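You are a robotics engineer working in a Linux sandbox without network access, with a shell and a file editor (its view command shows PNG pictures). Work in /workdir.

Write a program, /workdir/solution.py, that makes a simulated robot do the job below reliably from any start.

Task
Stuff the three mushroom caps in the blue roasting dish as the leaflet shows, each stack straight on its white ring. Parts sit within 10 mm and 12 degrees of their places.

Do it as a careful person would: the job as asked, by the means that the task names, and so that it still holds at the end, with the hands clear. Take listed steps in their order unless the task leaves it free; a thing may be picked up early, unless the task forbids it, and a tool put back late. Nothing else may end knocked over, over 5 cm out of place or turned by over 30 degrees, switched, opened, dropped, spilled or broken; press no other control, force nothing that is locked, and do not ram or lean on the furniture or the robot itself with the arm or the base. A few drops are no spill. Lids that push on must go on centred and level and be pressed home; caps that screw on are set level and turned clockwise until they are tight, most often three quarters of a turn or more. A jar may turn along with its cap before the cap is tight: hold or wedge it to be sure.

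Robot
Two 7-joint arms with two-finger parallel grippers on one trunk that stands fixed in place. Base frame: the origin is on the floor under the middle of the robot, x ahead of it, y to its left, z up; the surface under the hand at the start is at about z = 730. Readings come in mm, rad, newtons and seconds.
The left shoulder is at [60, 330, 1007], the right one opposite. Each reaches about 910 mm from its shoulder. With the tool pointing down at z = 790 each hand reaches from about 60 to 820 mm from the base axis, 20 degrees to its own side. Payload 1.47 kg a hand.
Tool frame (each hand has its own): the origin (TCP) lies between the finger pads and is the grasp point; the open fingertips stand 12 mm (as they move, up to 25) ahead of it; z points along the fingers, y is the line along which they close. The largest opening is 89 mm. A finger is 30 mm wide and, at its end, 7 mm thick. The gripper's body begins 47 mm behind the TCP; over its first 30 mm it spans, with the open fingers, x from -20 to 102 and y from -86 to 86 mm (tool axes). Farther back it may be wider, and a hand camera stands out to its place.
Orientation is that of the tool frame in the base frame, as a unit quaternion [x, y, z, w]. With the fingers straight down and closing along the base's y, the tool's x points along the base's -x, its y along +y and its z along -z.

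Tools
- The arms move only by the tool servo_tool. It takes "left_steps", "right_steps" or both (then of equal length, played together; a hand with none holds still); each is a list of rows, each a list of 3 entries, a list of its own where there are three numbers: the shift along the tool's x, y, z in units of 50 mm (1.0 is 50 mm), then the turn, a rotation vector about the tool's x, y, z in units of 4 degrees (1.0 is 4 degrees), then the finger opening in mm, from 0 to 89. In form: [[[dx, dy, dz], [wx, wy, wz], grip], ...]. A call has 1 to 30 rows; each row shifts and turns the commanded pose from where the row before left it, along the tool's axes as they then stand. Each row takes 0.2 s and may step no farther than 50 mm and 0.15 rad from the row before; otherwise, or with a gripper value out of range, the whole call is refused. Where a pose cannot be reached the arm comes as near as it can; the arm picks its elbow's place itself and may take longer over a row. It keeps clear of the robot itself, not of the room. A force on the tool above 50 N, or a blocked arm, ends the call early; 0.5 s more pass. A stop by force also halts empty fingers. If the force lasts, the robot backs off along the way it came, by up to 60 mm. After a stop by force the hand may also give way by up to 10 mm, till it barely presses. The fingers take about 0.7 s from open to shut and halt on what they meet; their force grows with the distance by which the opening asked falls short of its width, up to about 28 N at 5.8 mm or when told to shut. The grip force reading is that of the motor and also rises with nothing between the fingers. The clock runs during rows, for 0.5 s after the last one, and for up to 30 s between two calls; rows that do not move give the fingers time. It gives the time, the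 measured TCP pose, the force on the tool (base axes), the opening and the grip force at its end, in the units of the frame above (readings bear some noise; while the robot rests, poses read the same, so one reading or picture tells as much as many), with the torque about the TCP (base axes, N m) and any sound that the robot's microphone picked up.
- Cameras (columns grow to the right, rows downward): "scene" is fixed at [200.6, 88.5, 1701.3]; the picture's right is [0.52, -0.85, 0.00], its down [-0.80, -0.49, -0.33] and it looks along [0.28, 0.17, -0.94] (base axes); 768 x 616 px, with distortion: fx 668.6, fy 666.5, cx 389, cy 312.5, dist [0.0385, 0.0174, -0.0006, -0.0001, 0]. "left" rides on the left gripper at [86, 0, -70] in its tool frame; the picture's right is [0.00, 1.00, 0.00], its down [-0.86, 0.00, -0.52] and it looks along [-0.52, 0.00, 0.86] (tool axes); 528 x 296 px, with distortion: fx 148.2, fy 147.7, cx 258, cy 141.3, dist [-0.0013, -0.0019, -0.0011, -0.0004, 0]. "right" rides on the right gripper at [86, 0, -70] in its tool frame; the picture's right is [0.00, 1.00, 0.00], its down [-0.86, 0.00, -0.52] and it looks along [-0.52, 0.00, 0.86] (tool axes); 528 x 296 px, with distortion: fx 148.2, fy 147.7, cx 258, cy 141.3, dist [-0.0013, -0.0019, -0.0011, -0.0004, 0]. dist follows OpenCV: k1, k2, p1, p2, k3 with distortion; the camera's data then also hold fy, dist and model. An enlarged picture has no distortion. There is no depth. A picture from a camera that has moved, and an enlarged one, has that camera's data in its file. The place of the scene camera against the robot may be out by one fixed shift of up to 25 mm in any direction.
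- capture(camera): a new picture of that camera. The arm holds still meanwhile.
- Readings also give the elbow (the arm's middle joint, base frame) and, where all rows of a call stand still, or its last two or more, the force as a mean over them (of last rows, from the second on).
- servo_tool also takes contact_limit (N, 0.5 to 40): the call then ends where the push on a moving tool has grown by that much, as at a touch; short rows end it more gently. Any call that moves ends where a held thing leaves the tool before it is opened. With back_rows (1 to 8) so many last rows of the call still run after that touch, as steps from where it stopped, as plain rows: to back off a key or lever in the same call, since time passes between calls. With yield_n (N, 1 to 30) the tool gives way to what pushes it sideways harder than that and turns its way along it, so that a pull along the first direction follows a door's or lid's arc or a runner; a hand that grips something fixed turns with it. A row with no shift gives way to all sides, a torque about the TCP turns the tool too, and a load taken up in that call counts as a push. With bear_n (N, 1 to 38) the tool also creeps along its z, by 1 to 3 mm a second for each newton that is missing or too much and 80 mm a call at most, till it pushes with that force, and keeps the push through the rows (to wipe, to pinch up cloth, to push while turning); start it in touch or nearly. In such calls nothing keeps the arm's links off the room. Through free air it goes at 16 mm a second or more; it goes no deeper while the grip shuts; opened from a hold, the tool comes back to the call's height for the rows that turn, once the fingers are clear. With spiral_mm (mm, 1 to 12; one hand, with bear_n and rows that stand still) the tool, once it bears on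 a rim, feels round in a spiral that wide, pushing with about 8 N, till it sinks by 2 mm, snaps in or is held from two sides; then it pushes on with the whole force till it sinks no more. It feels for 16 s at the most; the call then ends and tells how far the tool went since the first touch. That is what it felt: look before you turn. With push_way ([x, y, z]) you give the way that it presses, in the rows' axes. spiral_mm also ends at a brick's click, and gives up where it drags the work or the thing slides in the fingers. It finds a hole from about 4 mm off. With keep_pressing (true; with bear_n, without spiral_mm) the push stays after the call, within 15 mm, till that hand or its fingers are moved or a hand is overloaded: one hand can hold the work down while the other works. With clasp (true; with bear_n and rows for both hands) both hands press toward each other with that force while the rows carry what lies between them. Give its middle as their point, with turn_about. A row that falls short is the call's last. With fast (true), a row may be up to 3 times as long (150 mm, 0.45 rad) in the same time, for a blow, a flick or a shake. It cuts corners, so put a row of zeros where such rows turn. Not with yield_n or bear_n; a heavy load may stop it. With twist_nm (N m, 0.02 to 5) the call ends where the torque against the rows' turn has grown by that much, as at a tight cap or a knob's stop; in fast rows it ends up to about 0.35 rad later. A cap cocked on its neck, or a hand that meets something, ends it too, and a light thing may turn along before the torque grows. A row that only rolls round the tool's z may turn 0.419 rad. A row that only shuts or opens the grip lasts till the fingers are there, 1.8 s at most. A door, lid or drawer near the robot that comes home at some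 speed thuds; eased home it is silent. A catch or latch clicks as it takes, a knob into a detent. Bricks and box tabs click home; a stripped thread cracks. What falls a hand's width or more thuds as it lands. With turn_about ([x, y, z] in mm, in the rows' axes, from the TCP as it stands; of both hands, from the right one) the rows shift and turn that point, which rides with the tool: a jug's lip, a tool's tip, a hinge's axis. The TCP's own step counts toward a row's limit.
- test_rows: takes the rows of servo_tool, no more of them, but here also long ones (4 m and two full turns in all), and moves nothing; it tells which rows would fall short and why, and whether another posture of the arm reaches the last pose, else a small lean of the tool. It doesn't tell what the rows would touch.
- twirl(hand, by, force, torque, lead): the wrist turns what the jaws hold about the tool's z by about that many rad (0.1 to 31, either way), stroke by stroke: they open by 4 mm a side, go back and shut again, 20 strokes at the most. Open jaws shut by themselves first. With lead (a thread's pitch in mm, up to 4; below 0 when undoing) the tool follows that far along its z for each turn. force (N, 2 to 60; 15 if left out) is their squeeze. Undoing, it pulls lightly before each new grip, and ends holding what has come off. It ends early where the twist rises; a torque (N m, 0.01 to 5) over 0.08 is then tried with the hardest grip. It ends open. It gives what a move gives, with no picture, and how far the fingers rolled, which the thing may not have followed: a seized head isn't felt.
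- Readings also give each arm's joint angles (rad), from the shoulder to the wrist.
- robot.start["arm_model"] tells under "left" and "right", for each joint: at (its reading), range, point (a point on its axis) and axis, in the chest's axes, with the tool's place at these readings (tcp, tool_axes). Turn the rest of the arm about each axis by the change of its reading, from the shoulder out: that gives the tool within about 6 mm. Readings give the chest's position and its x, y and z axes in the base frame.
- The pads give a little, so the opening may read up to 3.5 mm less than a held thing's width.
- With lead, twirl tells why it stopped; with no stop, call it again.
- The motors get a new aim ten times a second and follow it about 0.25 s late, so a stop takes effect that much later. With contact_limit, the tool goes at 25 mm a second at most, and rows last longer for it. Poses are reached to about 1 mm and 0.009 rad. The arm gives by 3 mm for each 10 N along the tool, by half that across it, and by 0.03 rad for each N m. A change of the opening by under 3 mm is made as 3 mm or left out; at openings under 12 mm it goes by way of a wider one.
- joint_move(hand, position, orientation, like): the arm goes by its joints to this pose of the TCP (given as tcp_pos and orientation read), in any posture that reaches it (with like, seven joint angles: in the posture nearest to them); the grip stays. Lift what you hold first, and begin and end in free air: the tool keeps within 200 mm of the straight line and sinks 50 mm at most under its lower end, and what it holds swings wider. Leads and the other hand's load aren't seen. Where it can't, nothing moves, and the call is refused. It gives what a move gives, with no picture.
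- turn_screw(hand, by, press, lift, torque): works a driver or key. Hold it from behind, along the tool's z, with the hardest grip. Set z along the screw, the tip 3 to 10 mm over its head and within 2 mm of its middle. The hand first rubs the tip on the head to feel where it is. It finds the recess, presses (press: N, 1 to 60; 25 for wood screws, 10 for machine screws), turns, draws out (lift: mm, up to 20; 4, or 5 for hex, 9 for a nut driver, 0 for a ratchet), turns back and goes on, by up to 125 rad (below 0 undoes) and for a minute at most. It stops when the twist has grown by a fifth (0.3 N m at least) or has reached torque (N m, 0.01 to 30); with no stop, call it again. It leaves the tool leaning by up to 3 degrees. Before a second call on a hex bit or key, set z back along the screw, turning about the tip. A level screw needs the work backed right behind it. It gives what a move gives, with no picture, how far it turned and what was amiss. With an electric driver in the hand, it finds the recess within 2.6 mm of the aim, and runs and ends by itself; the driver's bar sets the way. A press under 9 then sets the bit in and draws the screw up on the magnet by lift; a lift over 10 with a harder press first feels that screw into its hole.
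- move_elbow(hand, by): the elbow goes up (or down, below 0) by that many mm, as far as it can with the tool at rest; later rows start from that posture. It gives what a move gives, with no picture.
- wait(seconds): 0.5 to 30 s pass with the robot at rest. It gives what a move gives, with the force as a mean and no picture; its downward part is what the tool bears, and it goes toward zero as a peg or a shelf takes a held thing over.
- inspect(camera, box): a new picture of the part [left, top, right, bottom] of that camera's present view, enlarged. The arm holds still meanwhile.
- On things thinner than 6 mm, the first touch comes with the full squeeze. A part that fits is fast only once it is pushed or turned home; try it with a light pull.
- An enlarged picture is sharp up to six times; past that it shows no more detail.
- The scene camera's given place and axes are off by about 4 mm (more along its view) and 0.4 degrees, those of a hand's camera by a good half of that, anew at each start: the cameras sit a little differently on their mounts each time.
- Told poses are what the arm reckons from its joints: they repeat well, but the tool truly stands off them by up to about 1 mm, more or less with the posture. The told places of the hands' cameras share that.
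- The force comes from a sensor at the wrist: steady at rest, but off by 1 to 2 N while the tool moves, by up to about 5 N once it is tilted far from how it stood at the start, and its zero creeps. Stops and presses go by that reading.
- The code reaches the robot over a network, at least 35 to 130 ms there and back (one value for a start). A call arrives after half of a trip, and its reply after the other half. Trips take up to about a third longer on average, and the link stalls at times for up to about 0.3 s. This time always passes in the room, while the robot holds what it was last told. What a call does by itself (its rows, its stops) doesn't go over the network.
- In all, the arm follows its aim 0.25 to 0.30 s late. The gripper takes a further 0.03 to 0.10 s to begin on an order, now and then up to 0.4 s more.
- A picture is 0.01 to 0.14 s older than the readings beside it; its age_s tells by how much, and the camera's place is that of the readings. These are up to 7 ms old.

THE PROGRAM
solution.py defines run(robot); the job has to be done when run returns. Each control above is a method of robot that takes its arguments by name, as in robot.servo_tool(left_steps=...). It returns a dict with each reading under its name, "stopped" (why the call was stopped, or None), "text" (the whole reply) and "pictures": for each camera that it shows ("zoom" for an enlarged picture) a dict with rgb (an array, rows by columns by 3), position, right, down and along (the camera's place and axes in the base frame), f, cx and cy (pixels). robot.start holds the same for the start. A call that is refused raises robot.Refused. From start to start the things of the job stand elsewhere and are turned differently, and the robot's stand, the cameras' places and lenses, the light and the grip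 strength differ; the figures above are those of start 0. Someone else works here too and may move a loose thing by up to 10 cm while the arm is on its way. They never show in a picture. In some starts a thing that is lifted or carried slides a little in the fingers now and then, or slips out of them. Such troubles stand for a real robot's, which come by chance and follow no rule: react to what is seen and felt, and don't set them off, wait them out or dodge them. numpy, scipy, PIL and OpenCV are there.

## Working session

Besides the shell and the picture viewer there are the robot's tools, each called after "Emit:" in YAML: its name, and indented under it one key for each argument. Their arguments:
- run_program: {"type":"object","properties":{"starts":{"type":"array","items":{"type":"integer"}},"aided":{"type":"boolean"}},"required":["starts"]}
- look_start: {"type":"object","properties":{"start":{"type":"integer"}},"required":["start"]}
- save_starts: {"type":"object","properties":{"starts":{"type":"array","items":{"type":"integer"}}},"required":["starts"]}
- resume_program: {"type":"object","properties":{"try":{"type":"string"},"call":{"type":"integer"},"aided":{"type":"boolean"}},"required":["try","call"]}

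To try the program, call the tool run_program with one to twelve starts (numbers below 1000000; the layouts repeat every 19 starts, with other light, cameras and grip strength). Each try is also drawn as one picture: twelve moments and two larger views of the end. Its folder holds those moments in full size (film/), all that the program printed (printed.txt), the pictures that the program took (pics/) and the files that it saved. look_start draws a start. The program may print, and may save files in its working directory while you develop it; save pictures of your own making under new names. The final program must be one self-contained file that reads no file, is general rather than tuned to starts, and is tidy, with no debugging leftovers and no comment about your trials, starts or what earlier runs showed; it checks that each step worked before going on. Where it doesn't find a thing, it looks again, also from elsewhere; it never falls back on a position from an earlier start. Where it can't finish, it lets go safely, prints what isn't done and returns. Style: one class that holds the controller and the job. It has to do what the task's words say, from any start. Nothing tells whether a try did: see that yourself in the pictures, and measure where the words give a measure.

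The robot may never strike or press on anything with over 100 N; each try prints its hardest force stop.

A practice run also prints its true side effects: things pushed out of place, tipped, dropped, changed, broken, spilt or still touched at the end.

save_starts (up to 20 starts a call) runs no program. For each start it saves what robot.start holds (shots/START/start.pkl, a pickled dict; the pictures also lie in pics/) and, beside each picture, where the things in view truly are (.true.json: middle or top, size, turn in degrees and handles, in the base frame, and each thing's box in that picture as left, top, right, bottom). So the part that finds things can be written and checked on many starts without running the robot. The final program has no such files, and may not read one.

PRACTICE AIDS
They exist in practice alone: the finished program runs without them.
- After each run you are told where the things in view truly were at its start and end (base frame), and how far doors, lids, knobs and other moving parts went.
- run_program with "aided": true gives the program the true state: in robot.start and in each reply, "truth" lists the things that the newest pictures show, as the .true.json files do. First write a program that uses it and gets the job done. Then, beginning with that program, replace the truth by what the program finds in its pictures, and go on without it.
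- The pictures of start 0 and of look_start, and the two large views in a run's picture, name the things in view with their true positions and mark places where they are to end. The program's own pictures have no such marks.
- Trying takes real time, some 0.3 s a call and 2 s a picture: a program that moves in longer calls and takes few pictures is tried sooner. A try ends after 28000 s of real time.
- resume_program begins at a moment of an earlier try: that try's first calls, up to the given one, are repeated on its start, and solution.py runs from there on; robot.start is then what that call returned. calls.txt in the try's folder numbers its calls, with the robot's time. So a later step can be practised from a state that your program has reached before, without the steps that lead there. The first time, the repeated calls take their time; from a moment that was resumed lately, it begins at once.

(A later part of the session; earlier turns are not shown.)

```bash
cd /workdir/dev; sed -n 420,780p main.py
```

```text
        *scores, redness = (total / np.maximum(weight, 0.1)).astype(np.float32)
        found = []
        for colour, score in zip(("red", "cheese", "cap"), scores):
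            for i, j in np.argwhere((score == cv2.dilate(score, np.ones((31, 31)))) & (score > 0.2)):
                kind = colour if colour != "red" else "tomato" if redness[i, j] > 0.66 else "patty"
                doubt = max(0.0, apart(grid[i, j], self.dish.centre) - 420) / 300
                doubt += 0.25 * sum(apart(grid[i, j], centre) < 20 for centre in self.empty_places)
                found.append(Record(kind=kind, centre=grid[i, j] - UP * PARTS[kind].height / 3, normal=UP,
                                    score=score[i, j] - doubt, shunned=[], misses=0))
        return sorted(found, key=lambda part: -part.score)

    @staticmethod
    def outline(kind, view, centres, normals, count=40):
        """Points on the edges of a round part as the view sees them, and the way outward."""
        shape = PARTS[kind]
        centre, normal = centres[:, None], normals[:, None]
        steps = np.arange(count)[:, None] * 2 * np.pi / count

        def around(axis):
            first = unit(np.cross(axis, view.axes[1] + 0.3 * view.axes[2]))
            return np.cos(steps) * first + np.sin(steps) * np.cross(axis, first)

        points, outward = [], []
        if shape.rounding:
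            sight = centre - view.position
            lean = np.minimum(shape.radius / np.linalg.norm(sight, axis=-1, keepdims=True), 1.0)
            out = around(unit(sight)) * np.sqrt(1 - lean ** 2) - unit(sight) * lean
            rise = (out * normal).sum(-1, keepdims=True)
            points.append(centre + (shape.radius - shape.rounding) * unit(out - rise * normal)
                          + (shape.height / 2 - shape.rounding) * np.sign(rise) * normal + shape.rounding * out)
            outward.append(out)
        for radius, height in shape.circles:
            outward.append(around(normal))
            points.append(centre + radius * outward[-1] + height * normal)
        return np.concatenate(points, 1), np.concatenate(outward, 1)

    def edge_image(self, kind, view, centre, gap):
        depth = max((centre - view.position) @ view.axes[2], 50.0)
        layers = np.dstack([view.tone, self.likeness(kind, view.tone)]).astype(np.float32)
        return cv2.GaussianBlur(layers, (0, 0), max(0.7 * gap * view.fx / depth, 0.7))

    def edge_scores(self, kind, view, image, centres, normals, gap):
        """How sharply the view changes across each outline point, and whether that point is in sight."""
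        points, outward = self.outline(kind, view, centres, normals)
        inner, outer = points - gap * outward, points + gap * outward
        change = self.sample(view, image, inner) - self.sample(view, image, outer)
        strength = np.linalg.norm(change[..., :3] * PARTS[kind].weights, axis=-1)
        clear = np.minimum(self.sample(view, view.clear, inner), self.sample(view, view.clear, outer))
        return strength / (strength + 0.25) + PARTS[kind].own * change[..., 3], clear

    def fit(self, kind, views, centre, normal=UP, spread=(6, 6, 6, 0.25, 0.25), prior=None):
        """The pose near a guess whose outline best matches the views, by narrowing random search."""
        random = np.random.default_rng(0)
        states = np.r_[centre, normal[:2] / normal[2]] + random.normal(size=(1500, 5)) * spread
        for gap, rounds in ((3.0, 3), (1.5, 3), (0.7, 4)):
            pairs = [(view, self.edge_image(kind, view, centre, gap)) for view in views]
            for _ in range(rounds):
                centres, normals = states[:, :3], unit(np.c_[states[:, 3:], np.ones(len(states))])
                scored = [self.edge_scores(kind, *pair, centres, normals, gap) for pair in pairs]
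                score, clear = (np.concatenate(values, 1) for values in zip(*scored))
                merit = (score * clear + 0.3 * (1 - clear)).mean(1) - (prior(centres, normals) if prior else 0)
                order = np.argsort(-merit)
                elite, best = states[order[:30]], order[0]
                scatter = 0.6 * np.cov(elite.T) + np.diag(np.minimum(spread, [gap / 6] * 3 + [gap / 100] * 2) ** 2)
                noise = random.multivariate_normal(np.zeros(5), scatter, 300)
                states = np.r_[elite[:8], elite[random.integers(0, 15, 300)] + noise]
        quality = (score[best] * clear[best]).sum() / max(clear[best].sum(), 0.4 * clear[best].size)
        return Record(kind=kind, centre=centres[best], normal=normals[best], quality=quality, merit=merit[best],
                      sure=quality > PARTS[kind].sure)

    def settle_tilt(self, found, views):
        """Tries the part lying level and leaning each way, as outlines alone leave look-alike tilts."""
        level = self.fit(found.kind, views, found.centre, spread=(2, 2, 2, 0, 0))
        leaning = [self.fit(found.kind, views, found.centre, unit(lean), (2, 2, 2, 0.12, 0.12))
                   for lean in circle(UP, UP, 0.45, 5)]
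        best = max(leaning + [found], key=lambda one: one.merit)
        return best if best.merit > level.merit + 0.06 else level

    # ---------------------------------------------------------------- planning

    @staticmethod
    def cells(points):
        return np.clip(np.round((points[..., :2] - MAP.origin) / MAP.cell), 0, np.array(MAP.shape) - 1).astype(int)

    def map_tall_things(self, clouds):
        """Notes the height of what stands well over the food; stray points and the parked arms are left out."""
        solids = []
        for points in clouds:
            points = points[(points[:, 2] > TABLE + 75) & (points[:, 0] > PARKING[0] + 150)]
            voxels, counts = np.unique(points // 12, axis=0, return_counts=True)
            solids.append(12 * voxels[counts >= 5] + 6)
        solid = np.concatenate(solids)
        solid = solid[KDTree(solid).query_ball_point(solid, 30, return_length=True) >= 8]
        offsets = solid - self.dish.centre
        solid = solid[(abs(offsets @ self.dish.along) > DISH.length / 2 + 20)
                      | (offsets @ self.dish.front < -DISH.width / 2 - 10)]
        tall = np.zeros(MAP.shape, np.float32)
        np.maximum.at(tall, tuple(self.cells(solid).T), solid[:, 2] + 6)
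        for index, (margin, gap) in enumerate(((7, 31), (15, 31), (31, 51), (51, 75))):
            grown = cv2.dilate(tall, cv2.getStructuringElement(cv2.MORPH_ELLIPSE, (margin, margin)))
            self.tall[index] = cv2.morphologyEx(grown, cv2.MORPH_CLOSE, np.ones((1, gap)))

    def height_maps(self, leave_out=()):
        """Heights of all known things with ever wider margins, each map with the cost of dipping into it."""
        parts = [part for part in self.loose + [part for seat in self.seats for part in seat.stack]
                 if not any(part is other for other in leave_out)]
        shapes = [(rims(part), True) for part in parts]
        if self.dish:
            first, middle, last = (np.r_[seat.centre[:2], DISH.rim] for seat in self.seats)
            along = unit(last - first)
            corners = [middle + (a * DISH.length * along + b * DISH.width * np.cross(UP, along)) / 2
                       for a, b in product((-1, 1), repeat=2)]
            shapes.append((np.array(corners), False))
        shapes.sort(key=lambda shape: shape[0][:, 2].max())
        maps = []
        for margin in (1.0, 5.0, 12.0):
            heights = np.full(MAP.shape, TABLE + 0.5, np.float32)
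            for points, filled in shapes:
                hull = cv2.convexHull(self.cells(points)[:, ::-1].astype(np.int32))
                top = points[:, 2].max() + margin - 1
                if filled:
                    cv2.fillConvexPoly(heights, hull, top)
                cv2.polylines(heights, [hull], True, top, int(2 * margin / MAP.cell))
            maps.append(heights)
        solid, near, close, wide = self.tall
        return [(np.maximum(maps[0], solid), HOPELESS), (near + 5, 30.0), (close + 15, 8.0), (maps[1], 4.0),
                (np.maximum(maps[2], wide + 25), 1.0)]

    @staticmethod
    def hand_points(opening):
        """Points on the fingers, the gripper's body, the camera and the wrist, in the tool frame."""
        gap, tip = opening / 2, tip_reach(opening)
        profile = [(gap, tip), (gap + 7, tip), (gap + 11, tip - 18), (gap + 20, tip - 32), (gap + 40, -47)]
        points = [(x, side * y, z) for x in (-15, -5, 5, 15) for side in (-1, 1) for y, z in profile]
        points += product((-20, 6, 32), np.linspace(-86, 86, 9), (-47,))
        points += product((55, 80, 102), (-20, 0, 20), (-55, -90))
        return np.concatenate([points] + [circle(UP * z, UP, 50, 12) for z in (-100, -160, -220)])

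    def crowding(self, maps, points, positions, axes):
        """For each pose, the cost of how near these points of the tool come to things."""
        points = positions[:, None] + points @ axes.transpose(0, 2, 1)
        i, j = np.moveaxis(self.cells(points), -1, 0)
        return sum(cost * (points[..., 2] < heights[i, j]).any(1) for heights, cost in maps)

    def strain(self, hand, positions, axes):
        """For each pose, the cost of how near it takes the arm to its limits."""
        side, pointing = SIDES[hand], axes[:, :, 2]
        flange = positions - 247 * pointing - SHOULDER * [1, side, 1]
        along = (flange * pointing).sum(1)
        stretch = np.hypot(along, np.linalg.norm(np.cross(flange, pointing), axis=1) - 76)
        yaws = np.array([self.heading(hand, one)[0] for one in axes])
        twist = abs(np.degrees(side * (yaws - np.arctan2(flange[:, 1], flange[:, 0]))) - 165)
        cost = np.interp(stretch, (100, 165, 250, 600, 645), (20, 3, 0, 0, 3)) + np.maximum(twist - 110, 0) / 20
        cost += np.maximum(-side * positions[:, 1] - 40, 0) / 40
        return cost + HOPELESS * ((stretch > 640) | (twist > 150) | (side * yaws < -0.7) | (side * yaws > 5.1))

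    def effort(self, hand, axes):
        """A small cost for each orientation by how far the hand has to turn, and for a change of hands."""
        now = self.heading(hand, self.pose(hand)[1])[0]
        return np.array([abs(self.heading(hand, one)[0] - now) for one in axes]) / 6 + 0.7 * (hand != self.hand)

    @staticmethod
    def shortlist(plans):
        """The few best workable plans of each hand, the best first."""
        plans = sorted((plan for plan in plans if plan.cost < HOPELESS), key=lambda plan: plan.cost)
        return [plan for k, plan in enumerate(plans) if sum(other.hand == plan.hand for other in plans[:k]) < 4]

    def look_plans(self, point):
        """Ways to see a point from three sides."""
        maps, points, plans = self.height_maps(), self.hand_points(WIDE_OPEN), []
        upright = turn(YAWS[::2, None] * UP) @ DOWN
        for hand, (back, pitch, extra) in product(SIDES, ((66, 0, 0.0), (30, 0, 1.0), (0, 0, 2.0), (-25, 25, 4.0))):
            axes = upright @ turn([0, np.radians(pitch), 0])
            camera = axes @ self.mounts[hand].position
            spots = [point + upright @ [back, aside, -158] - camera for aside in (-90, 90, 0)]
            costs = np.max([self.strain(hand, p, axes) + self.crowding(maps, points, p, axes) for p in spots], 0)
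            for k, cost in enumerate(costs + extra + self.effort(hand, axes)):
                plans.append(Record(cost=cost, hand=hand, poses=[(p[k], axes[k]) for p in spots]))
        return plans

    @staticmethod
    def holds(kind):
        """Ways to hold a part, each as the part in the tool frame: a cap by its rim, the rest across."""
        shape = PARTS[kind]
        tip = tip_reach(shape.openings[1])
        if kind == "cap":
            return [Record(kind=kind, centre=np.array([0, aside, tip - shape.bite]), normal=-UP, cost=0.0)
                    for aside in (-43.5, 43.5)]
        holds = []
        for pitch in np.radians([0, 10, -10, 20, -20, 30, 40]):
            aside = -np.clip(25 * pitch, -8.5, 8.5)
            room = shape.height / 2 - 2.6 - (15 - abs(aside)) * abs(np.sin(pitch))
            holds.append(Record(kind=kind, centre=np.array([aside, 0, tip - min(shape.bite, room / np.cos(pitch))]),
                                normal=np.array([np.sin(pitch), 0, -np.cos(pitch)]),
                                cost=8 * abs(pitch) + 12 * pitch ** 4))
        return holds

    @staticmethod
    def hold_poses(hold, centre, normal, yaws=YAWS):
        """The tool's poses, one for each yaw, that put the held part at this centre with this normal."""
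        axes = turn(swing(UP, normal)) @ turn(yaws[:, None] * UP) @ DOWN @ turn(swing(hold.normal, -UP))
        return centre - axes @ hold.centre, axes

    def pick_plans(self, part):
        """For each hand and hold, the best way to take a part."""
        maps, points, plans = self.height_maps([part]), self.hand_points(PARTS[part.kind].openings[0]), []
        for hand, hold in product(SIDES, self.holds(part.kind)):
            positions, axes = self.hold_poses(hold, part.centre, part.normal)
            costs = np.max([self.strain(hand, p, axes) + self.crowding(maps, points, p, axes)
                            for p in (positions, positions + HOVER * part.normal)], 0)
            costs += hold.cost + self.effort(hand, axes)
            if angle(part.normal, UP) > 7:
                costs += 40 * abs(axes[:, 2, 1])
            for line in part.shunned:
                costs += 12 * (axes[:, :, 1] @ line) ** 4
            k = costs.argmin()
            plans.append(Record(cost=costs[k], hand=hand, hold=hold, pose=(positions[k], axes[k])))
        return plans

    @staticmethod
    def place_of(kind, seat):
        """Where the middle of a part belongs: a patty in the cap's hollow, the rest over ring and stack alike."""
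        below = seat.stack[-1].centre if seat.stack else seat.centre
        middle = below if kind == "patty" else (below + seat.centre) / 2
        return np.r_[middle[:2], DISH.floor + PARTS[kind].base + PARTS[kind].height / 2]

    def place_plan(self, hand, hold, seat, maps, yaws=YAWS, shift=0.0):
        """The best way to set a held part on a seat's stack, and the pose before the dish to start it from."""
        points = self.hand_points(PARTS[hold.kind].openings[2])
        positions, axes = self.hold_poses(hold, self.place_of(hold.kind, seat) + shift + UP, UP, yaws)
        if hold.kind != "cap":
            fingertips = positions[0, 2] + (points @ axes[0, 2]).min()
            positions = positions + UP * max(0.0, DISH.floor + PARTS["cap"].height - 2 - fingertips)
        lift = UP * (HOVER + 5 if hold.kind == "cap" else 20.0)
        staging = positions + lift + 110 * self.dish.front
        camera = staging + axes @ self.mounts[hand].position
        costs = np.max([self.strain(hand, p, axes) + self.crowding(maps, points, p, axes)
                        for p in (positions, positions + lift, staging)], 0) + apart(camera, seat.centre) / 80
        k = costs.argmin()
        return Record(cost=costs[k], hand=hand, yaw=yaws[k], pose=(positions[k], axes[k]),
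                      above=(positions[k] + lift, axes[k]), staging=(staging[k], axes[k]))

    def transfer_plans(self, parts, seats):
        """For each part and seat, the ways to take the part, each with the cost of the whole transfer."""
        picks = [self.pick_plans(part) for part in parts]
        table = {}
        for j, seat in enumerate(seats):
            maps = self.height_maps(seat.stack + parts)
            places = [self.place_plan(pick.hand, pick.hold, seat, maps) for pick in picks[0]]
            for i, plans in enumerate(picks):
                table[i, j] = [Record(cost=pick.cost + place.cost, hand=pick.hand, hold=pick.hold, pose=pick.pose)
                               for pick, place in zip(plans, places)]
        return table

    def choose(self, parts, seats):
        """The easiest move of the best way to share these parts among these seats."""
        costs = {pair: min(plan.cost for plan in plans) for pair, plans in self.transfer_plans(parts, seats).items()}
        sharings = [list(enumerate(order)) for order in permutations(range(len(seats)), len(parts))]
        pairs = min(sharings, key=lambda sharing: sum(costs[pair] for pair in sharing))
        i, j = min(pairs, key=lambda pair: costs[pair] + 3 * parts[pair[0]].misses)
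        return parts[i], seats[j]

    # ----------------------------------------------------------------- looking

    def look(self, point, radius):
        """Close views of a point from up to three sides."""
        for plan in self.shortlist(self.look_plans(point)):
            hand, poses = plan.hand, plan.poses
            self.use(hand)
            if self.opening[hand] != WIDE_OPEN:
                self.set_jaws(hand, WIDE_OPEN)
            poses[:2] = sorted(poses[:2], key=lambda pose: apart(pose[0], self.pose(hand)[0]))
            if self.travel(hand, poses[0], then=poses[1:]):
                views = [self.snap(hand, point, radius + 32)]
                return views + [self.snap(hand, point, radius + 32) for pose in (poses[2], poses[1])
                                if self.travel(hand, pose)]
        return []

    def measure(self, kind, views, guess, spread):
        """The pose of a thing of this kind that the views show near the guess, or None."""
        if len(views) < 2:
            return None
        found = self.fit(kind, views, guess, spread=spread)
        if not found.sure or apart(found.centre, guess) > 9:
            found = max(found, self.fit(kind, views, found.centre, spread=spread), key=lambda one: one.quality)
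        sunk = found.centre[2] < TABLE + PARTS[kind].height / 2 - 7
        return found if found.sure and not sunk and np.linalg.norm(found.centre - guess) < 55 else None

    def locate(self, part):
        """Measures a loose part, once more if it is at the edge of the pictures. One that is gone is forgotten."""
        for _ in range(2):
            guess = part.centre
            views = self.look(guess, PARTS[part.kind].radius)
            found = self.measure(part.kind, views, guess, (7, 7, 6, 0.25, 0.25))
            if found is None:
                self.empty_places.append(guess)
                self.forget(part)
                return False
            found = self.settle_tilt(found, views)
            part.centre, part.normal = found.centre, found.normal
            if apart(found.centre, guess) < 18:
                break
        return True

    def survey(self):
        """Finds the dish, the loose parts and the tall things. Each survey looks from other places."""
        for hand in SIDES:
            self.park(hand)
        scene = self.make_view(self.call("capture", camera="scene")["pictures"]["scene"])
        rough = self.find_dish([scene], (200, -600), (1050, 800), 5.0) or self.dish
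        middle = rough.centre if rough else np.array([self.robot.start["left_tcp_pos"][0] + 180, 100.0, TABLE])
        middle = middle + np.array([(0, 0, 0), (-25, -60, 0), (-10, 70, 0)][self.surveys % 3])
        self.surveys += 1
        views, clouds = [], []
        for hand, stations in (("right", ((-230, -260), (-80, -260))), ("left", ((-230, 180), (-230, -20), (-90, 20)))):
            self.use(hand)
            pictures = []
            for (ahead, aside), offset in product(stations, (20, -20)):
                goal = np.array([middle[0] + ahead, middle[1] + aside + SIDES[hand] * offset, TABLE + 260])
                self.move(hand, [(goal, DOWN)], step=48.0)
                pictures.append((self.call("capture", camera=hand)["pictures"][hand], self.pose(hand),
                                 self.readings[f"{hand}_grip_width"]))
            errors = [self.mount_error(self.hand_view(hand, *picture)) for picture in pictures]
            self.mount_errors[hand] = self.mount_errors[hand] + np.median(errors, 0)
            seen = [self.hand_view(hand, *picture) for picture in pictures]
            clouds += [self.stereo(*pair) for pair in zip(seen[::2], seen[1::2])]
            views += seen
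        dish = self.find_dish(views, middle[:2] - 400, middle[:2] + 400, 3.0)
        if dish is None:
            return False
        if self.dish is None or apart(dish.centre, self.dish.centre) > 9 or angle(dish.along, self.dish.along) > 4:
            self.dish = dish
            for seat, index in zip(self.seats, (-1, 0, 1)):
                self.shift_seat(seat, dish.centre + index * DISH.spacing * dish.along)
        self.map_tall_things(clouds)
        found = self.spot_parts(views)
        self.sort_parts(found)
        if not all([self.read_seat(seat) for seat in self.seats if not seat.known]):
            return False
        self.sort_parts(found)
        return True

    @staticmethod
    def shift_seat(seat, centre):
        for part in seat.stack:
            part.centre = part.centre + (centre - seat.centre) * [1, 1, 0]
        seat.centre, seat.known = centre, False

    def read_seat(self, seat):
        """Sees what lies on top at a seat, from the part that is due there down to the bare ring."""
        due = list(LAYERS[len(seat.stack):self.level + 1])
        kinds = due + [part.kind for part in seat.stack[::-1]] + ["ring"]
        seat.stack.append(Record(kind=kinds[0], centre=self.place_of(kinds[0], seat), normal=UP))
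        views = self.look(seat.stack[-1].centre, PARTS[kinds[0]].radius + 8)
        seat.stack.pop()
        self.forget(seat.astray)
        for kind in kinds:
            below = Record(centre=seat.centre, stack=seat.stack[:max(0, (("ring",) + LAYERS).index(kind) - 1)])
            place = self.place_of(kind, below)
            found = self.measure(kind, views, place, (7, 7, 1, 0, 0) if kind == "ring" else (5, 5, 3, 0.05, 0.05))
            if found is None or found.centre[2] < place[2] - 6:
```

```bash
cd /workdir/dev; sed -n 780,1100p main.py; cat wrap.py; cat replay.py
```

```text
            if found is None or found.centre[2] < place[2] - 6:
                continue
            if kind == "ring":
                seat.centre = found.centre
            elif kind not in due and not seat.known:
                self.shift_seat(seat, seat.centre + found.centre - seat.stack[len(below.stack)].centre)
            elif not self.sits_well(found, place, below, min(6.5 + seat.mends / 2, 9.0)):
                seat.astray = Record(**vars(found), shunned=seat.shunned, misses=0)
                self.loose.append(seat.astray)
            seat.stack = below.stack + ([] if kind == "ring" or seat.astray else [found])
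            seat.known = True
            return True
        return False

    @staticmethod
    def sits_well(part, place, seat, tolerance):
        """Whether a part is over the ring and the part below it, and has sunk to its height."""
        offset = max(apart(part.centre, other.centre) for other in [seat] + seat.stack[-1:])
        return part.centre[2] < place[2] + 5.5 and offset < tolerance

    def sort_parts(self, found):
        """Keeps the likeliest of the spotted things, as many of each kind as are still to be stacked."""
        earlier, self.loose = self.loose, [seat.astray for seat in self.seats if seat.astray]
        for part in found:
            seated = any(apart(part.centre, seat.centre) < (25 if part.kind in ("patty", "tomato") else 40)
                         for seat in self.seats)
            twice = any(apart(part.centre, other.centre) < 32 for other in self.loose)
            covered = self.tall[1][tuple(self.cells(part.centre))] > TABLE
            wanted = sum(len(seat.stack) <= LAYERS.index(part.kind) for seat in self.seats)
            if not (seated or twice or covered) and len(self.loose_parts(part.kind)) < wanted:
                self.loose.append(part)
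                for other in earlier:
                    if other.kind == part.kind and apart(part.centre, other.centre) < 15:
                        part.shunned, part.misses = other.shunned, other.misses

    def loose_parts(self, kind):
        return [part for part in self.loose if part.kind == kind]

    def forget(self, part):
        self.loose = [other for other in self.loose if other is not part]
        for seat in self.seats:
            if seat.astray is part:
                seat.astray = None

    def check_hold(self, hand):
        """Sees whether the part is still between the fingers, and notes how it sits there."""
        hold, (position, axes) = self.held, self.pose(hand)
        centre, normal = position + axes @ hold.centre, axes @ hold.normal
        view = self.snap(hand, centre, PARTS[hold.kind].radius + 25)

        def prior(centres, normals):
            shift, lean = (centres - centre) @ axes, (normals - normal) @ axes
            return ((shift / [70, 12, 70]) ** 2).sum(1) + ((lean / [2.0, 0.8, 2.0]) ** 2).sum(1)

        found = self.fit(hold.kind, [view], centre, normal, (3, 3, 3, 0.15, 0.15), prior)
        if found.quality < PARTS[hold.kind].sure + 0.1 or np.linalg.norm(found.centre - centre) > 18:
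            if self.settle_jaws(hand) < FELT:
                self.held = None
            return self.held is not None
        # One picture tells the direction of the part far better than its distance.
        centre = view.position + unit(found.centre - view.position) * np.linalg.norm(centre - view.position)
        self.held = Record(kind=hold.kind, centre=(centre - position) @ axes,
                           normal=found.normal @ axes if angle(found.normal, normal) > 18 else hold.normal)
        return True

    def seat_shift(self, hand, target):
        """How far off this hand sees the seat, past the held part; None if no seat is where it was measured."""
        view = self.snap(hand)
        self.cover(view, rims(self.held))
        for seat in sorted(self.seats, key=lambda seat: apart(seat.centre, target.centre)):
            top = seat.stack[-1] if seat.stack else Record(kind="ring", centre=seat.centre)
            centre = np.r_[top.centre[:2], self.place_of(top.kind, seat)[2]]
            found = self.fit(top.kind, [view], centre, spread=(3, 3, 0, 0, 0))
            enough = PARTS[top.kind].sure + (-0.06 if seat is target else 0.08)
            if found.quality > enough and apart(found.centre, centre) < 6.5:
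                return (found.centre - centre) * (0.7 if seat is target and found.sure else 0.0)
        return None

    # ----------------------------------------------------------------- the job

    def settle_jaws(self, hand):
        """Waits till the fingers rest and gives their mean force."""
        widths, forces = [], []
        while len(widths) < 10 and (len(widths) < 4 or np.ptp(widths[-4:]) > 0.9 or np.ptp(forces[-4:]) > 3):
            self.call("wait", seconds=0.5)
            widths.append(self.readings[f"{hand}_grip_width"])
            forces.append(self.readings[f"{hand}_gripper_force"])
        return np.mean(forces[-4:])

    def squeeze(self, hand, part):
        """Shuts the fingers no further than it takes to feel the part, as soft food dents."""
        wide, grip, _ = PARTS[part.kind].openings
        for opening in range(grip - (part.misses > 0), grip - 3, -1):
            if self.opening[hand] < wide:
                self.set_jaws(hand, wide)
            self.set_jaws(hand, opening)
            if self.settle_jaws(hand) > (2 * FELT if opening == grip else FELT):
                return True
        return False

    def let_go(self, hand, kind, way=UP):
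        self.held = None
        self.set_jaws(hand, PARTS[kind].openings[2])
        self.call("wait", seconds=0.5)
        position, axes = self.pose(hand)
        self.move(hand, [(position + 14 * way, axes)], step=3.5)
        self.move(hand, [(position + HOVER * way, axes)], step=15.0)

    def pick(self, part, seat):
        """Takes a located part in a way that also serves for the seat; gives the plan, or None."""
        shape = PARTS[part.kind]
        for plan in self.shortlist(self.transfer_plans([part], [seat])[0, 0]):
            hand, (position, axes) = plan.hand, plan.pose
            self.use(hand)
            if self.travel(hand, (position + HOVER * part.normal, axes), then=[plan.pose]):
                break
        else:
            return None
        self.set_jaws(hand, shape.openings[0])
        view = self.snap(hand, part.centre, shape.radius + 30)
        seen = self.fit(part.kind, [view], part.centre, part.normal, (3, 3, 0, 0, 0))
        if seen.quality < 0.8 * shape.sure or apart(seen.centre, part.centre) > 5:
            return None
        position = position + (seen.centre - part.centre) / 2
        hover = position + HOVER * part.normal, axes
        self.move(hand, [(position + (shape.height / 2 + shape.bite + 8) * part.normal, axes)], step=12.0)
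        self.move(hand, [(position, axes)], step=2.0, contact_limit=2.5)
        short = (self.pose(hand)[0] - position) @ part.normal
        if self.readings["stopped"] and short < 3:
            self.move(hand, [(position + (short + 2) * part.normal, axes)])
        if short >= 3 or part.misses:
            part.shunned.append(axes[:, 1])
        if short >= 3 or not self.squeeze(hand, part):
            self.set_jaws(hand, shape.openings[0])
            self.move(hand, [hover], step=8.0)
            return None
        plan.pose = self.pose(hand)
        self.held = plan.hold
        self.forget(part)
        if any(self.move(hand, [hover], step=6.0) for _ in range(3)) and self.check_hold(hand):
            return plan
        self.loose.append(part)
        if self.held:
            self.put_back(hand, plan.pose, part)
        return None

    def carry(self, hand, goal):
        """Brings the held part to a pose, looking at it whenever the hand is stopped on the way."""
        for _ in range(6):
            if self.travel(hand, goal):
                return True
            if not self.check_hold(hand):
                break
        return False

    def put_back(self, hand, pose, part):
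        position, axes = pose
        if self.carry(hand, (position + HOVER * part.normal, axes)):
            self.move(hand, [(position + 2 * part.normal, axes)], step=3.0, contact_limit=2.0)
            self.let_go(hand, part.kind, part.normal)
        elif self.held:
            self.set_down(hand)

    def set_down(self, hand):
        """Lowers the held part gently onto whatever is beneath it."""
        position, axes = self.pose(hand)
        room = (position + rims(self.held) @ axes.T)[:, 2].min() - TABLE
        self.move(hand, [(position - room * UP, axes)], step=4.0, contact_limit=2.0)
        self.let_go(hand, self.held.kind)

    def deliver(self, plan, part, seat):
        """Carries the held part along the front of the dish and sets it on the seat."""
        hand, maps = plan.hand, self.height_maps(seat.stack)
        place = self.place_plan(hand, self.held, seat, maps)
        (position, axes), staging = self.pose(hand), place.staging
        behind = (staging[0] - position) @ self.dish.front
        # A leaning tool that is drawn in and swept sideways flips the wrist, so it goes round the corner upright.
        corner = position + behind * self.dish.front + 20 * UP, self.upright(hand, axes)
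        corners = [corner] if behind > 40 and part.kind != "cap" else []
        shift = self.seat_shift(hand, seat) if all(self.carry(hand, pose) for pose in corners + [staging]) else None
        if not (self.held and self.check_hold(hand)):
            return False
        if shift is not None:
            place = self.place_plan(hand, self.held, seat, maps, np.array([place.yaw]), shift)
        if shift is None or not (self.reachable(hand, [place.above, place.pose])
                                 and any(self.move(hand, [place.above], step=18.0) for _ in range(4))):
            self.put_back(hand, plan.pose, part)
            part.shunned.append(plan.pose[1][:, 1])
            self.loose.append(part)
            return False
        position, axes = place.pose
        self.move(hand, [(position + 8 * UP, axes)], step=6.0, contact_limit=3.0)
        for _ in range(3):
            self.move(hand, [(position - 3 * UP * (part.kind == "cap"), axes)], step=1.5, contact_limit=2.0)
            if "left the tool" not in (self.readings["stopped"] or ""):
                break
        self.let_go(hand, part.kind)
        return True

    def stack_one(self, part, seat):
        """Tries to bring one part to a seat and tells whether the known places still hold."""
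        if not self.locate(part):
            return False
        plan = self.pick(part, seat)
        if plan is None:
            part.misses += 1
            return part.misses % 3 > 0
        if not self.deliver(plan, part, seat):
            for other in self.seats:
                other.known = False
            return False
        return self.read_seat(seat) and (len(seat.stack) > self.level or seat.astray is not None)

    def slide(self, patty, seat):
        """Draws a patty to the middle of its cap under light fingertips, as no finger fits in beside it."""
        opening, maps = 16, self.height_maps(seat.stack + [patty])
        touch = Record(kind="patty", centre=UP * (tip_reach(opening) + PARTS["patty"].height / 2), normal=-UP)
        way = ((seat.centre + seat.stack[-1].centre) / 2 - patty.centre) * [1, 1, 0]
        for plan in self.shortlist([self.place_plan(hand, touch, seat, maps) for hand in SIDES]):
            hand, axes = plan.hand, plan.pose[1]
            top = patty.centre - axes @ touch.centre
            self.use(hand)
            self.set_jaws(hand, opening)
            if self.travel(hand, (top + 30 * UP, axes), then=[(top, axes), plan.pose]):
                self.move(hand, [(top + 12 * UP, axes)], step=6.0, contact_limit=2.0)
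                self.move(hand, [(top - 4 * UP, axes)], step=1.5, contact_limit=2.0)
                self.move(hand, [(self.pose(hand)[0] + way, axes)], step=1.0, bear_n=3.0)
                self.move(hand, [(self.pose(hand)[0] + HOVER * UP, axes)], step=8.0)
                return True
        return False

    def mend(self, seat):
        """Sets right a part that lies badly on its seat and tells whether the known places still hold."""
        part = seat.astray
        seat.mends += 1
        in_cap = part.kind == "patty" and apart(part.centre, seat.stack[-1].centre) < 24
        known = self.slide(part, seat) if in_cap else self.stack_one(part, seat)
        self.forget(part)
        seat.known = known
        return known and self.read_seat(seat)

    def stack_all(self):
        """Works layer by layer, surveying anew after every surprise, and looks at each finished stack again."""
        known, checked = False, False
        for _ in range(45):
            self.level = min(len(seat.stack) for seat in self.seats)
            if self.level == len(LAYERS):
                if checked:
                    return
                known = checked = all([self.read_seat(seat) for seat in self.seats])
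                if not known:
                    self.survey()
                continue
            checked = False
            seats = [seat for seat in self.seats if len(seat.stack) == self.level]
            for part in self.loose_parts(LAYERS[self.level]):
                if known and not self.shortlist(self.pick_plans(part)):
                    self.locate(part)
            parts = self.loose_parts(LAYERS[self.level])
            astray = [seat for seat in seats if seat.astray]
            if not (known and parts):
                if self.surveys == MOST_SURVEYS:
                    return
                known = self.survey()
            elif astray:
                known = self.mend(astray[0])
            else:
                known = self.stack_one(*self.choose(parts[:len(seats)], seats))

    def run(self):
        try:
            self.stack_all()
        except self.robot.Refused as refusal:
            print(f"The robot refused a call: {refusal}")
            if self.held:
                self.set_down(self.hand)
        for hand in SIDES:
            self.park(hand)
        for number, seat in enumerate(self.seats, 1):
            if len(seat.stack) < len(LAYERS):
                print(f"Not done: stack {number} lacks its {', '.join(LAYERS[len(seat.stack):])}.")


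def run(robot):
    MushroomStuffer(robot).run()


# ======================= dev wrapper =======================
import pickle, time, traceback, sys
NAMES = {'cap': 'mushroom cap', 'patty': 'lamb patty', 'tomato': 'tomato slice', 'cheese': 'goat cheese round', 'ring': 'roasting dish'}
np.set_printoptions(precision=1, suppress=True, linewidth=200)
class Dev(MushroomStuffer):
    def __init__(s, robot):
        s.f = open('log.txt', 'w'); s.g = open('moves.txt', 'w'); s.n = 0; s.fits = []; s.depth = 0; s.picn = 0
        super().__init__(robot)
    def log(s, *a):
        print('%4d %6.1f' % (s.n, s.readings['time']), '  ' * s.depth + ' '.join(str(x) for x in a), file=s.f, flush=True)
    def call(s, control, **k):
        r = super().call(control, **k); s.n += 1
        h = k.get('camera') or k.get('hand') or ('left' if 'left_steps' in k else 'right' if 'right_steps' in k else s.hand)
        if h not in SIDES: h = 'left'
        rd = s.readings; p, R = s.pose(h)
        print(s.n, rd['time'], control, h, len(k.get(h + '_steps', [])), p, 'yaw %.0f lean %.0f' % (np.degrees(s.heading(h, R)[0]), np.degrees(np.linalg.norm(s.heading(h, R)[1]))), 'F', rd[h + '_wrist_force'], 'w', s.opening[h], rd[h + '_grip_width'], rd[h + '_gripper_force'], 'elb', rd[h + '_elbow'], 'J', np.round(rd[h + '_joint angles'], 1), r.get('stopped') or '', [x for x in r if 'sound' in x and r[x]] and r.get('sound', ''), file=s.g, flush=True)
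        if r.get('stopped'): s.log('STOP', h, r['stopped'][:110], p)
        for key in r:
            if 'sound' in key and r[key]: s.log('SOUND', r[key])
        return r
    def reachable(s, hand, corners):
        ok = super().reachable(hand, corners); s.n += 1
        if not ok: s.log('unreachable', hand, corners[-1][0], 'J', np.round(s.readings[hand + '_joint angles'], 1), s.last_test[30:130] if hasattr(s, 'last_test') else '')
        return ok
    def move(s, hand, corners, step=40.0, **o):
        ok = super().move(hand, corners, step, **o)
        if not ok and not s.readings['stopped']: s.log('SHORT', hand, corners[-1][0], s.pose(hand)[0])
        return ok
    def true(s, kind, centre):
        T = [t for t in s.readings.get('truth') or [] if t['name'] == NAMES[kind]]
        if not T: return None
        if kind == 'ring':
            t = T[0]; a = np.radians(t['yaw']); T = [dict(centre=np.r_[np.array(t['centre'][:2]) + i * 105 * np.array([np.cos(a), np.sin(a)]), 737], tilt=0) for i in (-1, 0, 1)]
        return min(T, key=lambda t: np.linalg.norm(np.array(t['centre']) - centre))
    def fit(s, kind, views, centre, normal=UP, spread=(6, 6, 6, .25, .25), prior=None, **k):
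        r = super().fit(kind, views, centre, normal, spread, prior, **k)
        if sys._getframe(1).f_code.co_name in ('settle_tilt', '<listcomp>'): return r
        t = s.true(kind, r.centre); who = sys._getframe(1).f_code.co_name; who = sys._getframe(2).f_code.co_name if who == 'measure' else who
        s.log('fit', who, kind, len(views), 'q %.2f' % r.quality, r.centre, 'tilt %.0f' % angle(r.normal, UP), 'from guess', r.centre - centre, ('err %s tt %s' % (r.centre - t['centre'], t['tilt'])) if t else '', getattr(r, 'note', ''))
        s.fits.append(dict(n=s.n, who=who, kind=kind, centre=centre, normal=normal, spread=spread, result=r, truth=s.readings.get('truth'), views=[{k: (v if k != 'clear' else np.packbits(v > .5)) for k, v in vars(w).items() if k not in ('tone', 'rgb')} | dict(jpg=cv2.imencode('.png', w.rgb)[1]) for w in views]))
        return r
    def settle_tilt(s, found, views):
        r = super().settle_tilt(found, views); t = s.true(r.kind, r.centre)
        d = angle(r.normal, UP); tt = min(t['tilt'], 180 - t['tilt']) if t else d
        if d > 0 or tt > 3: s.log('tilt %.0f true %s' % (d, tt), 'TILTWRONG' if abs(d - tt) > 6 else '')
        return r
def traced(name, show):
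    def method(s, *a, **k):
        t = time.process_time(); s.log('>', name, show(s, *a)); s.depth += 1
        try: r = getattr(MushroomStuffer, name)(s, *a, **k)
        finally: s.depth -= 1
        s.log('<', name, r if isinstance(r, (bool, np.bool_, float)) or r is None else 'ok' if not hasattr(r, 'hand') else (r.hand, 'cost %.1f' % r.cost, r.hold.centre, r.hold.normal, 'yaw %.0f' % np.degrees(s.heading(r.hand, r.pose[1])[0])), 'cpu %.1f' % (time.process_time() - t),
              [(p.kind, p.centre.round().tolist(), round(float(getattr(p, 'score', 0)), 2)) for p in s.loose] if name == 'survey' else '')
        return r
    setattr(Dev, name, method)
traced('survey', lambda s: '')
traced('stack_one', lambda s, p, seat: f'{p.kind} {p.centre} -> {seat.centre}')
traced('pick', lambda s, p, seat: '')
traced('deliver', lambda s, *a: '')
traced('put_back', lambda s, *a: '')
traced('slide', lambda s, p, seat: (p.centre, seat.centre, seat.stack[-1].centre))
traced('mend', lambda s, seat: (seat.astray.kind, seat.astray.centre, seat.centre))
traced('read_seat', lambda s, seat: (seat.centre, [p.kind for p in seat.stack], seat.known))
_settle = MushroomStuffer.settle_jaws
def settle(s, hand):
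    r = _settle(s, hand); s.log('jaws', s.opening[hand], s.readings[hand + '_grip_width'], 'force %.2f' % r); return r
Dev.settle_jaws = settle
class Spy:
    def __init__(s, robot): s._r = robot; s.job = None
    def __getattr__(s, k): return getattr(s._r, k)
    def test_rows(s, **k):
        r = s._r.test_rows(**k); s.job.last_test = r['text']; print('test', r['text'][:150], file=s.job.g); return r
def run(robot):
    spy = Spy(robot); job = Dev(spy); spy.job = job
    try: job.run()
    except Exception: job.log(traceback.format_exc()); print(traceback.format_exc()[-600:])
    job.log('END', job.mount_errors)
    pickle.dump(job.fits, open('fits.pkl', 'wb'))
import sys,json,glob,os,re,pickle;sys.path.insert(0,'/workdir/dev')
import numpy as np,cv2, main as m
from types import SimpleNamespace as R
from scipy.spatial.transform import Rotation
np.set_printoptions(precision=1,suppress=True,linewidth=200)
def pic(f):
    d=json.load(open(f[:-4]+'.json')); d['rgb']=cv2.imread(f)[:,:,::-1].copy(); return d
def job(run):
    st=pickle.load(open('/workdir/shots/0/start.pkl','rb'))
    j=m.MushroomStuffer(R(start=st))
    j.readings['left_tcp_pos']=[250,570,1020]; j.readings['right_tcp_pos']=[250,-570,1020]
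    return j
def surveys(run):
    F=sorted(glob.glob(f'/workdir/runs/{run}/pics/*.png'),key=lambda f:int(os.path.basename(f).split('_')[0]))
    out=[]
    for i,f in enumerate(F):
        if f.endswith('scene.png') and not os.path.basename(f).startswith('000'):
            out.append(F[i:i+11])
    return out
def load(run,k):
    j=job(run); S=surveys(run)[k]; views=[]; clouds=[]
    for hand in ('right','left'):
        P=[]
        for f in S[1:]:
            if f.endswith(hand+'.png'):
                p=pic(f); A=np.array([p[x] for x in('right','down','along')]); mt=j.mounts[hand]
                u,_,v=np.linalg.svd(A.T@mt.axes); axes=u@v
                pos=np.array(p['position'])-axes@np.array([86,0,-70.])
                P.append((p,(pos,axes),88.8))
        E=[j.mount_error(j.hand_view(hand,*p)) for p in P]; j.mount_errors[hand]=np.median(E,0)
        seen=[j.hand_view(hand,*p) for p in P]; views+=seen
        clouds+=[j.stereo(*pair) for pair in zip(seen[::2],seen[1::2])]
    r=j.find_dish([j.make_view(pic(S[0]))],(200,-600),(1050,800),5.0)
    j.dish=j.find_dish(views,r.centre[:2]-400,r.centre[:2]+400,3.0)
    for seat,i in zip(j.seats,(-1,0,1)): j.shift_seat(seat,j.dish.centre+i*105*j.dish.along)
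    j.map_tall_things(clouds); F=j.spot_parts(views); j.sort_parts(F)
    return j,views,clouds,F
def show(j):
    H=np.maximum(j.height_maps()[0][0],j.tall[0])
    return cv2.applyColorMap(((H-725)/250*255).clip(0,255).astype(np.uint8),cv2.COLORMAP_TURBO)[::-1,::-1][20:500,80:780].copy()
```

```bash
cd /workdir/runs/027_start220; grep -n "" log.txt | sed -n 1,400p | cut -c1-230 | tail -75
```

```text
97: 302  339.0   > read_seat (array([687.3,  56.1, 737.3]), ['cap'], True)
98: 315  355.4     fit read_seat patty 3 q 0.63 [688.2  56.2 759.9] tilt 8 from guess [-1.9 -0.6  1.4] err [-0.8 -0.8  0.9] tt 0 
99: 315  355.4   < read_seat True cpu 0.7 
100: 315  355.4 < stack_one True cpu 3.7 
101: 315  355.4 > stack_one patty [ 827.1 -170.3  738.6] -> [680.7 161.7 737.6]
102: 328  373.8   fit locate patty 3 q 0.06 [ 837.1 -223.2  804. ] tilt 32 from guess [ 10.  -52.9  65.5] err [-80.9 -38.2  65. ] tt 0 
103: 328  373.8   fit locate patty 3 q 0.04 [ 886.2 -220.5  789.7] tilt 23 from guess [ 49.1   2.7 -14.3] err [-31.8 -35.5  50.7] tt 0 
104: 328  373.8 < stack_one False cpu 1.0 
105: 328  373.8 > survey 
106: 357  412.2 < survey True cpu 6.8 [('tomato', [415.0, -17.0, 748.0], 1.0), ('tomato', [385.0, 79.0, 748.0], 1.0), ('cheese', [493.0, -215.0, 747.0], 0.96), ('cheese', [379.0, -91.0, 747.0], 0.94), ('tomato', [471.0, 287.0, 748
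107: 357  412.2 > stack_one patty [ 897.  -187.   745.7] -> [680.7 161.7 737.6]
108: 370  434.8   fit locate patty 3 q 0.63 [ 918.5 -184.4  739. ] tilt 1 from guess [21.5  2.6 -6.7] err [ 0.5  0.6 -0. ] tt 0 
109: 370  434.8   fit locate patty 3 q 0.63 [ 918.5 -184.4  739. ] tilt 1 from guess [0. 0. 0.] err [ 0.5  0.6 -0. ] tt 0 
110: 370  434.8 < stack_one False cpu 3.0 
111: 370  434.8 > survey 
112: 399  476.1 < survey True cpu 6.4 [('tomato', [385.0, 81.0, 748.0], 1.0), ('tomato', [415.0, -15.0, 748.0], 1.0), ('cheese', [493.0, -213.0, 747.0], 0.94), ('cheese', [379.0, -91.0, 747.0], 0.93), ('tomato', [473.0, 293.0, 748
113: 399  476.1 > stack_one patty [ 897.  -183.   745.7] -> [680.7 161.7 737.6]
114: 412  498.9   fit locate patty 3 q 0.63 [ 918.5 -184.4  739. ] tilt 1 from guess [21.5 -1.4 -6.7] err [0.5 0.6 0. ] tt 0 
115: 412  498.9   fit locate patty 3 q 0.63 [ 918.4 -184.3  739. ] tilt 1 from guess [-0.  0.  0.] err [0.4 0.7 0. ] tt 0 
116: 412  498.9 < stack_one False cpu 2.6 
117: 412  498.9 > survey 
118: 441  537.9 < survey True cpu 7.8 [('tomato', [385.0, 79.0, 748.0], 1.0), ('tomato', [415.0, -15.0, 748.0], 1.0), ('cheese', [379.0, -91.0, 747.0], 0.94), ('cheese', [493.0, -213.0, 747.0], 0.94), ('tomato', [473.0, 291.0, 748
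119: 441  537.9 > stack_one patty [ 897.  -185.   745.7] -> [680.7 161.7 737.6]
120: 454  561.9   fit locate patty 3 q 0.62 [ 918.7 -184.   738.7] tilt 1 from guess [21.7  1.  -7. ] err [ 0.7  1.  -0.3] tt 0 
121: 454  561.9   fit locate patty 3 q 0.62 [ 918.7 -184.   738.7] tilt 2 from guess [0.1 0.  0.1] err [ 0.7  1.  -0.3] tt 0 
122: 454  561.9 < stack_one False cpu 2.4 
123: 454  561.9 > survey 
124: 483  601.0 < survey True cpu 6.0 [('tomato', [415.0, -15.0, 748.0], 1.0), ('tomato', [385.0, 79.0, 748.0], 1.0), ('cheese', [493.0, -213.0, 747.0], 0.96), ('cheese', [379.0, -91.0, 747.0], 0.94), ('tomato', [471.0, 289.0, 748
125: 483  601.0 > stack_one patty [ 897.  -187.   745.7] -> [680.7 161.7 737.6]
126: 496  622.5   fit locate patty 3 q 0.63 [ 918.7 -184.6  738.8] tilt 1 from guess [21.7  2.4 -6.9] err [ 0.7  0.4 -0.2] tt 0 
127: 496  622.5   fit locate patty 3 q 0.63 [ 918.6 -184.6  738.9] tilt 1 from guess [-0.1  0.   0.1] err [ 0.6  0.4 -0.1] tt 0 
128: 496  622.5 < stack_one False cpu 2.4 
129: 496  622.5 > survey 
130: 525  662.1 < survey True cpu 5.7 [('tomato', [385.0, 81.0, 748.0], 1.0), ('tomato', [415.0, -15.0, 748.0], 1.0), ('cheese', [493.0, -213.0, 747.0], 0.93), ('cheese', [379.0, -91.0, 747.0], 0.93), ('tomato', [473.0, 293.0, 748
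131: 525  662.1 > stack_one patty [ 897.  -181.   745.7] -> [680.7 161.7 737.6]
132: 538  684.0   fit locate patty 3 q 0.63 [ 918.8 -184.3  738.7] tilt 1 from guess [21.8 -3.3 -7. ] err [ 0.8  0.7 -0.3] tt 0 
133: 538  684.0   fit locate patty 3 q 0.63 [ 918.8 -184.3  738.6] tilt 0 from guess [ 0.  0. -0.] err [ 0.8  0.7 -0.4] tt 0 
134: 538  684.0 < stack_one False cpu 2.3 
135: 538  684.0 > survey 
136: 567  725.1 < survey True cpu 5.9 [('tomato', [385.0, 79.0, 748.0], 1.0), ('tomato', [415.0, -15.0, 748.0], 1.0), ('cheese', [493.0, -213.0, 747.0], 0.94), ('cheese', [379.0, -91.0, 747.0], 0.94), ('tomato', [473.0, 291.0, 748
137: 567  725.1 > stack_one patty [ 897.  -185.   745.7] -> [680.7 161.7 737.6]
138: 580  750.5   fit locate patty 3 q 0.63 [ 918.9 -184.3  738.7] tilt 2 from guess [21.9  0.7 -7. ] err [ 0.9  0.7 -0.3] tt 0 
139: 580  750.5   fit locate patty 3 q 0.63 [ 919.  -184.3  738.4] tilt 2 from guess [ 0.1 -0.  -0.2] err [ 1.   0.7 -0.6] tt 0 
140: 580  750.5 < stack_one False cpu 2.5 
141: 580  750.5 > survey 
142: 609  789.3 < survey True cpu 6.0 [('tomato', [415.0, -15.0, 748.0], 1.0), ('tomato', [385.0, 79.0, 748.0], 1.0), ('cheese', [493.0, -213.0, 747.0], 0.96), ('cheese', [379.0, -91.0, 747.0], 0.94), ('tomato', [473.0, 289.0, 748
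143: 609  789.3 > stack_one patty [ 897.  -187.   745.7] -> [680.7 161.7 737.6]
144: 622  813.2   fit locate patty 3 q 0.63 [ 918.6 -184.7  738.7] tilt 1 from guess [21.6  2.3 -6.9] err [ 0.6  0.3 -0.3] tt 0 
145: 622  813.2   fit locate patty 3 q 0.63 [ 918.7 -184.6  738.7] tilt 1 from guess [ 0.1  0.1 -0.1] err [ 0.7  0.4 -0.3] tt 0 
146: 622  813.2 < stack_one False cpu 2.5 
147: 622  813.2 > survey 
148: 651  851.5 < survey True cpu 8.5 [('tomato', [385.0, 81.0, 748.0], 1.0), ('tomato', [415.0, -15.0, 748.0], 1.0), ('cheese', [493.0, -213.0, 747.0], 0.94), ('cheese', [379.0, -91.0, 747.0], 0.93), ('tomato', [473.0, 293.0, 748
149: 651  851.5 > stack_one patty [ 897.  -181.   745.7] -> [680.7 161.7 737.6]
150: 664  877.3   fit locate patty 3 q 0.63 [ 918.6 -184.9  739. ] tilt 1 from guess [21.6 -3.9 -6.7] err [ 0.6  0.1 -0. ] tt 0 
151: 664  877.3   fit locate patty 3 q 0.64 [ 918.7 -184.9  738.9] tilt 1 from guess [ 0.1  0.  -0. ] err [ 0.7  0.1 -0.1] tt 0 
152: 664  877.3 < stack_one False cpu 2.4 
153: 664  877.3 > survey 
154: 693  916.2 < survey True cpu 6.4 [('tomato', [415.0, -15.0, 748.0], 1.0), ('tomato', [385.0, 79.0, 748.0], 1.0), ('cheese', [493.0, -213.0, 747.0], 0.94), ('cheese', [379.0, -91.0, 747.0], 0.94), ('tomato', [473.0, 291.0, 748
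155: 693  916.2 > stack_one patty [ 897.  -185.   745.7] -> [680.7 161.7 737.6]
156: 706  941.4   fit locate patty 3 q 0.63 [ 918.6 -184.3  738.7] tilt 1 from guess [21.6  0.7 -7. ] err [ 0.6  0.7 -0.3] tt 0 
157: 706  941.4   fit locate patty 3 q 0.63 [ 918.5 -184.4  738.9] tilt 2 from guess [-0.1 -0.   0.2] err [ 0.5  0.6 -0.1] tt 0 
158: 706  941.4 < stack_one False cpu 2.1 
159: 706  941.4 > survey 
160: 735  978.2 < survey True cpu 5.6 [('tomato', [385.0, 79.0, 748.0], 1.0), ('tomato', [415.0, -15.0, 748.0], 0.99), ('cheese', [493.0, -213.0, 747.0], 0.95), ('cheese', [379.0, -91.0, 747.0], 0.94), ('tomato', [471.0, 289.0, 74
161: 735  978.2 > stack_one patty [ 895.  -187.   745.7] -> [680.7 161.7 737.6]
162: 748 1002.5   fit locate patty 3 q 0.63 [ 918.8 -184.2  738.3] tilt 1 from guess [23.8  2.8 -7.4] err [ 0.8  0.8 -0.7] tt 0 
163: 748 1002.5   fit locate patty 3 q 0.63 [ 918.9 -184.2  738.3] tilt 1 from guess [0. 0. 0.] err [ 0.9  0.8 -0.7] tt 0 
164: 748 1002.5 < stack_one False cpu 2.3 
165: 748 1002.5 > survey 
166: 777 1044.6 < survey True cpu 5.6 [('tomato', [385.0, 81.0, 748.0], 1.0), ('tomato', [415.0, -15.0, 748.0], 1.0), ('cheese', [491.0, -213.0, 747.0], 0.94), ('cheese', [379.0, -91.0, 747.0], 0.93), ('tomato', [471.0, 293.0, 748
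167: 777 1044.6 > stack_one patty [ 897.  -183.   745.7] -> [680.7 161.7 737.6]
168: 790 1066.2   fit locate patty 3 q 0.63 [ 919.  -184.5  738.6] tilt 2 from guess [22.  -1.5 -7.1] err [ 1.   0.5 -0.4] tt 0 
169: 790 1066.2   fit locate patty 3 q 0.64 [ 919.1 -184.5  738.6] tilt 2 from guess [ 0.1 -0.  -0. ] err [ 1.1  0.5 -0.4] tt 0 
170: 790 1066.2 < stack_one False cpu 2.2 
171: 794 1076.9 END {'left': array([ 2.6,  0.3, -0. ]), 'right': array([-2.3,  0.4,  3.3])}
```

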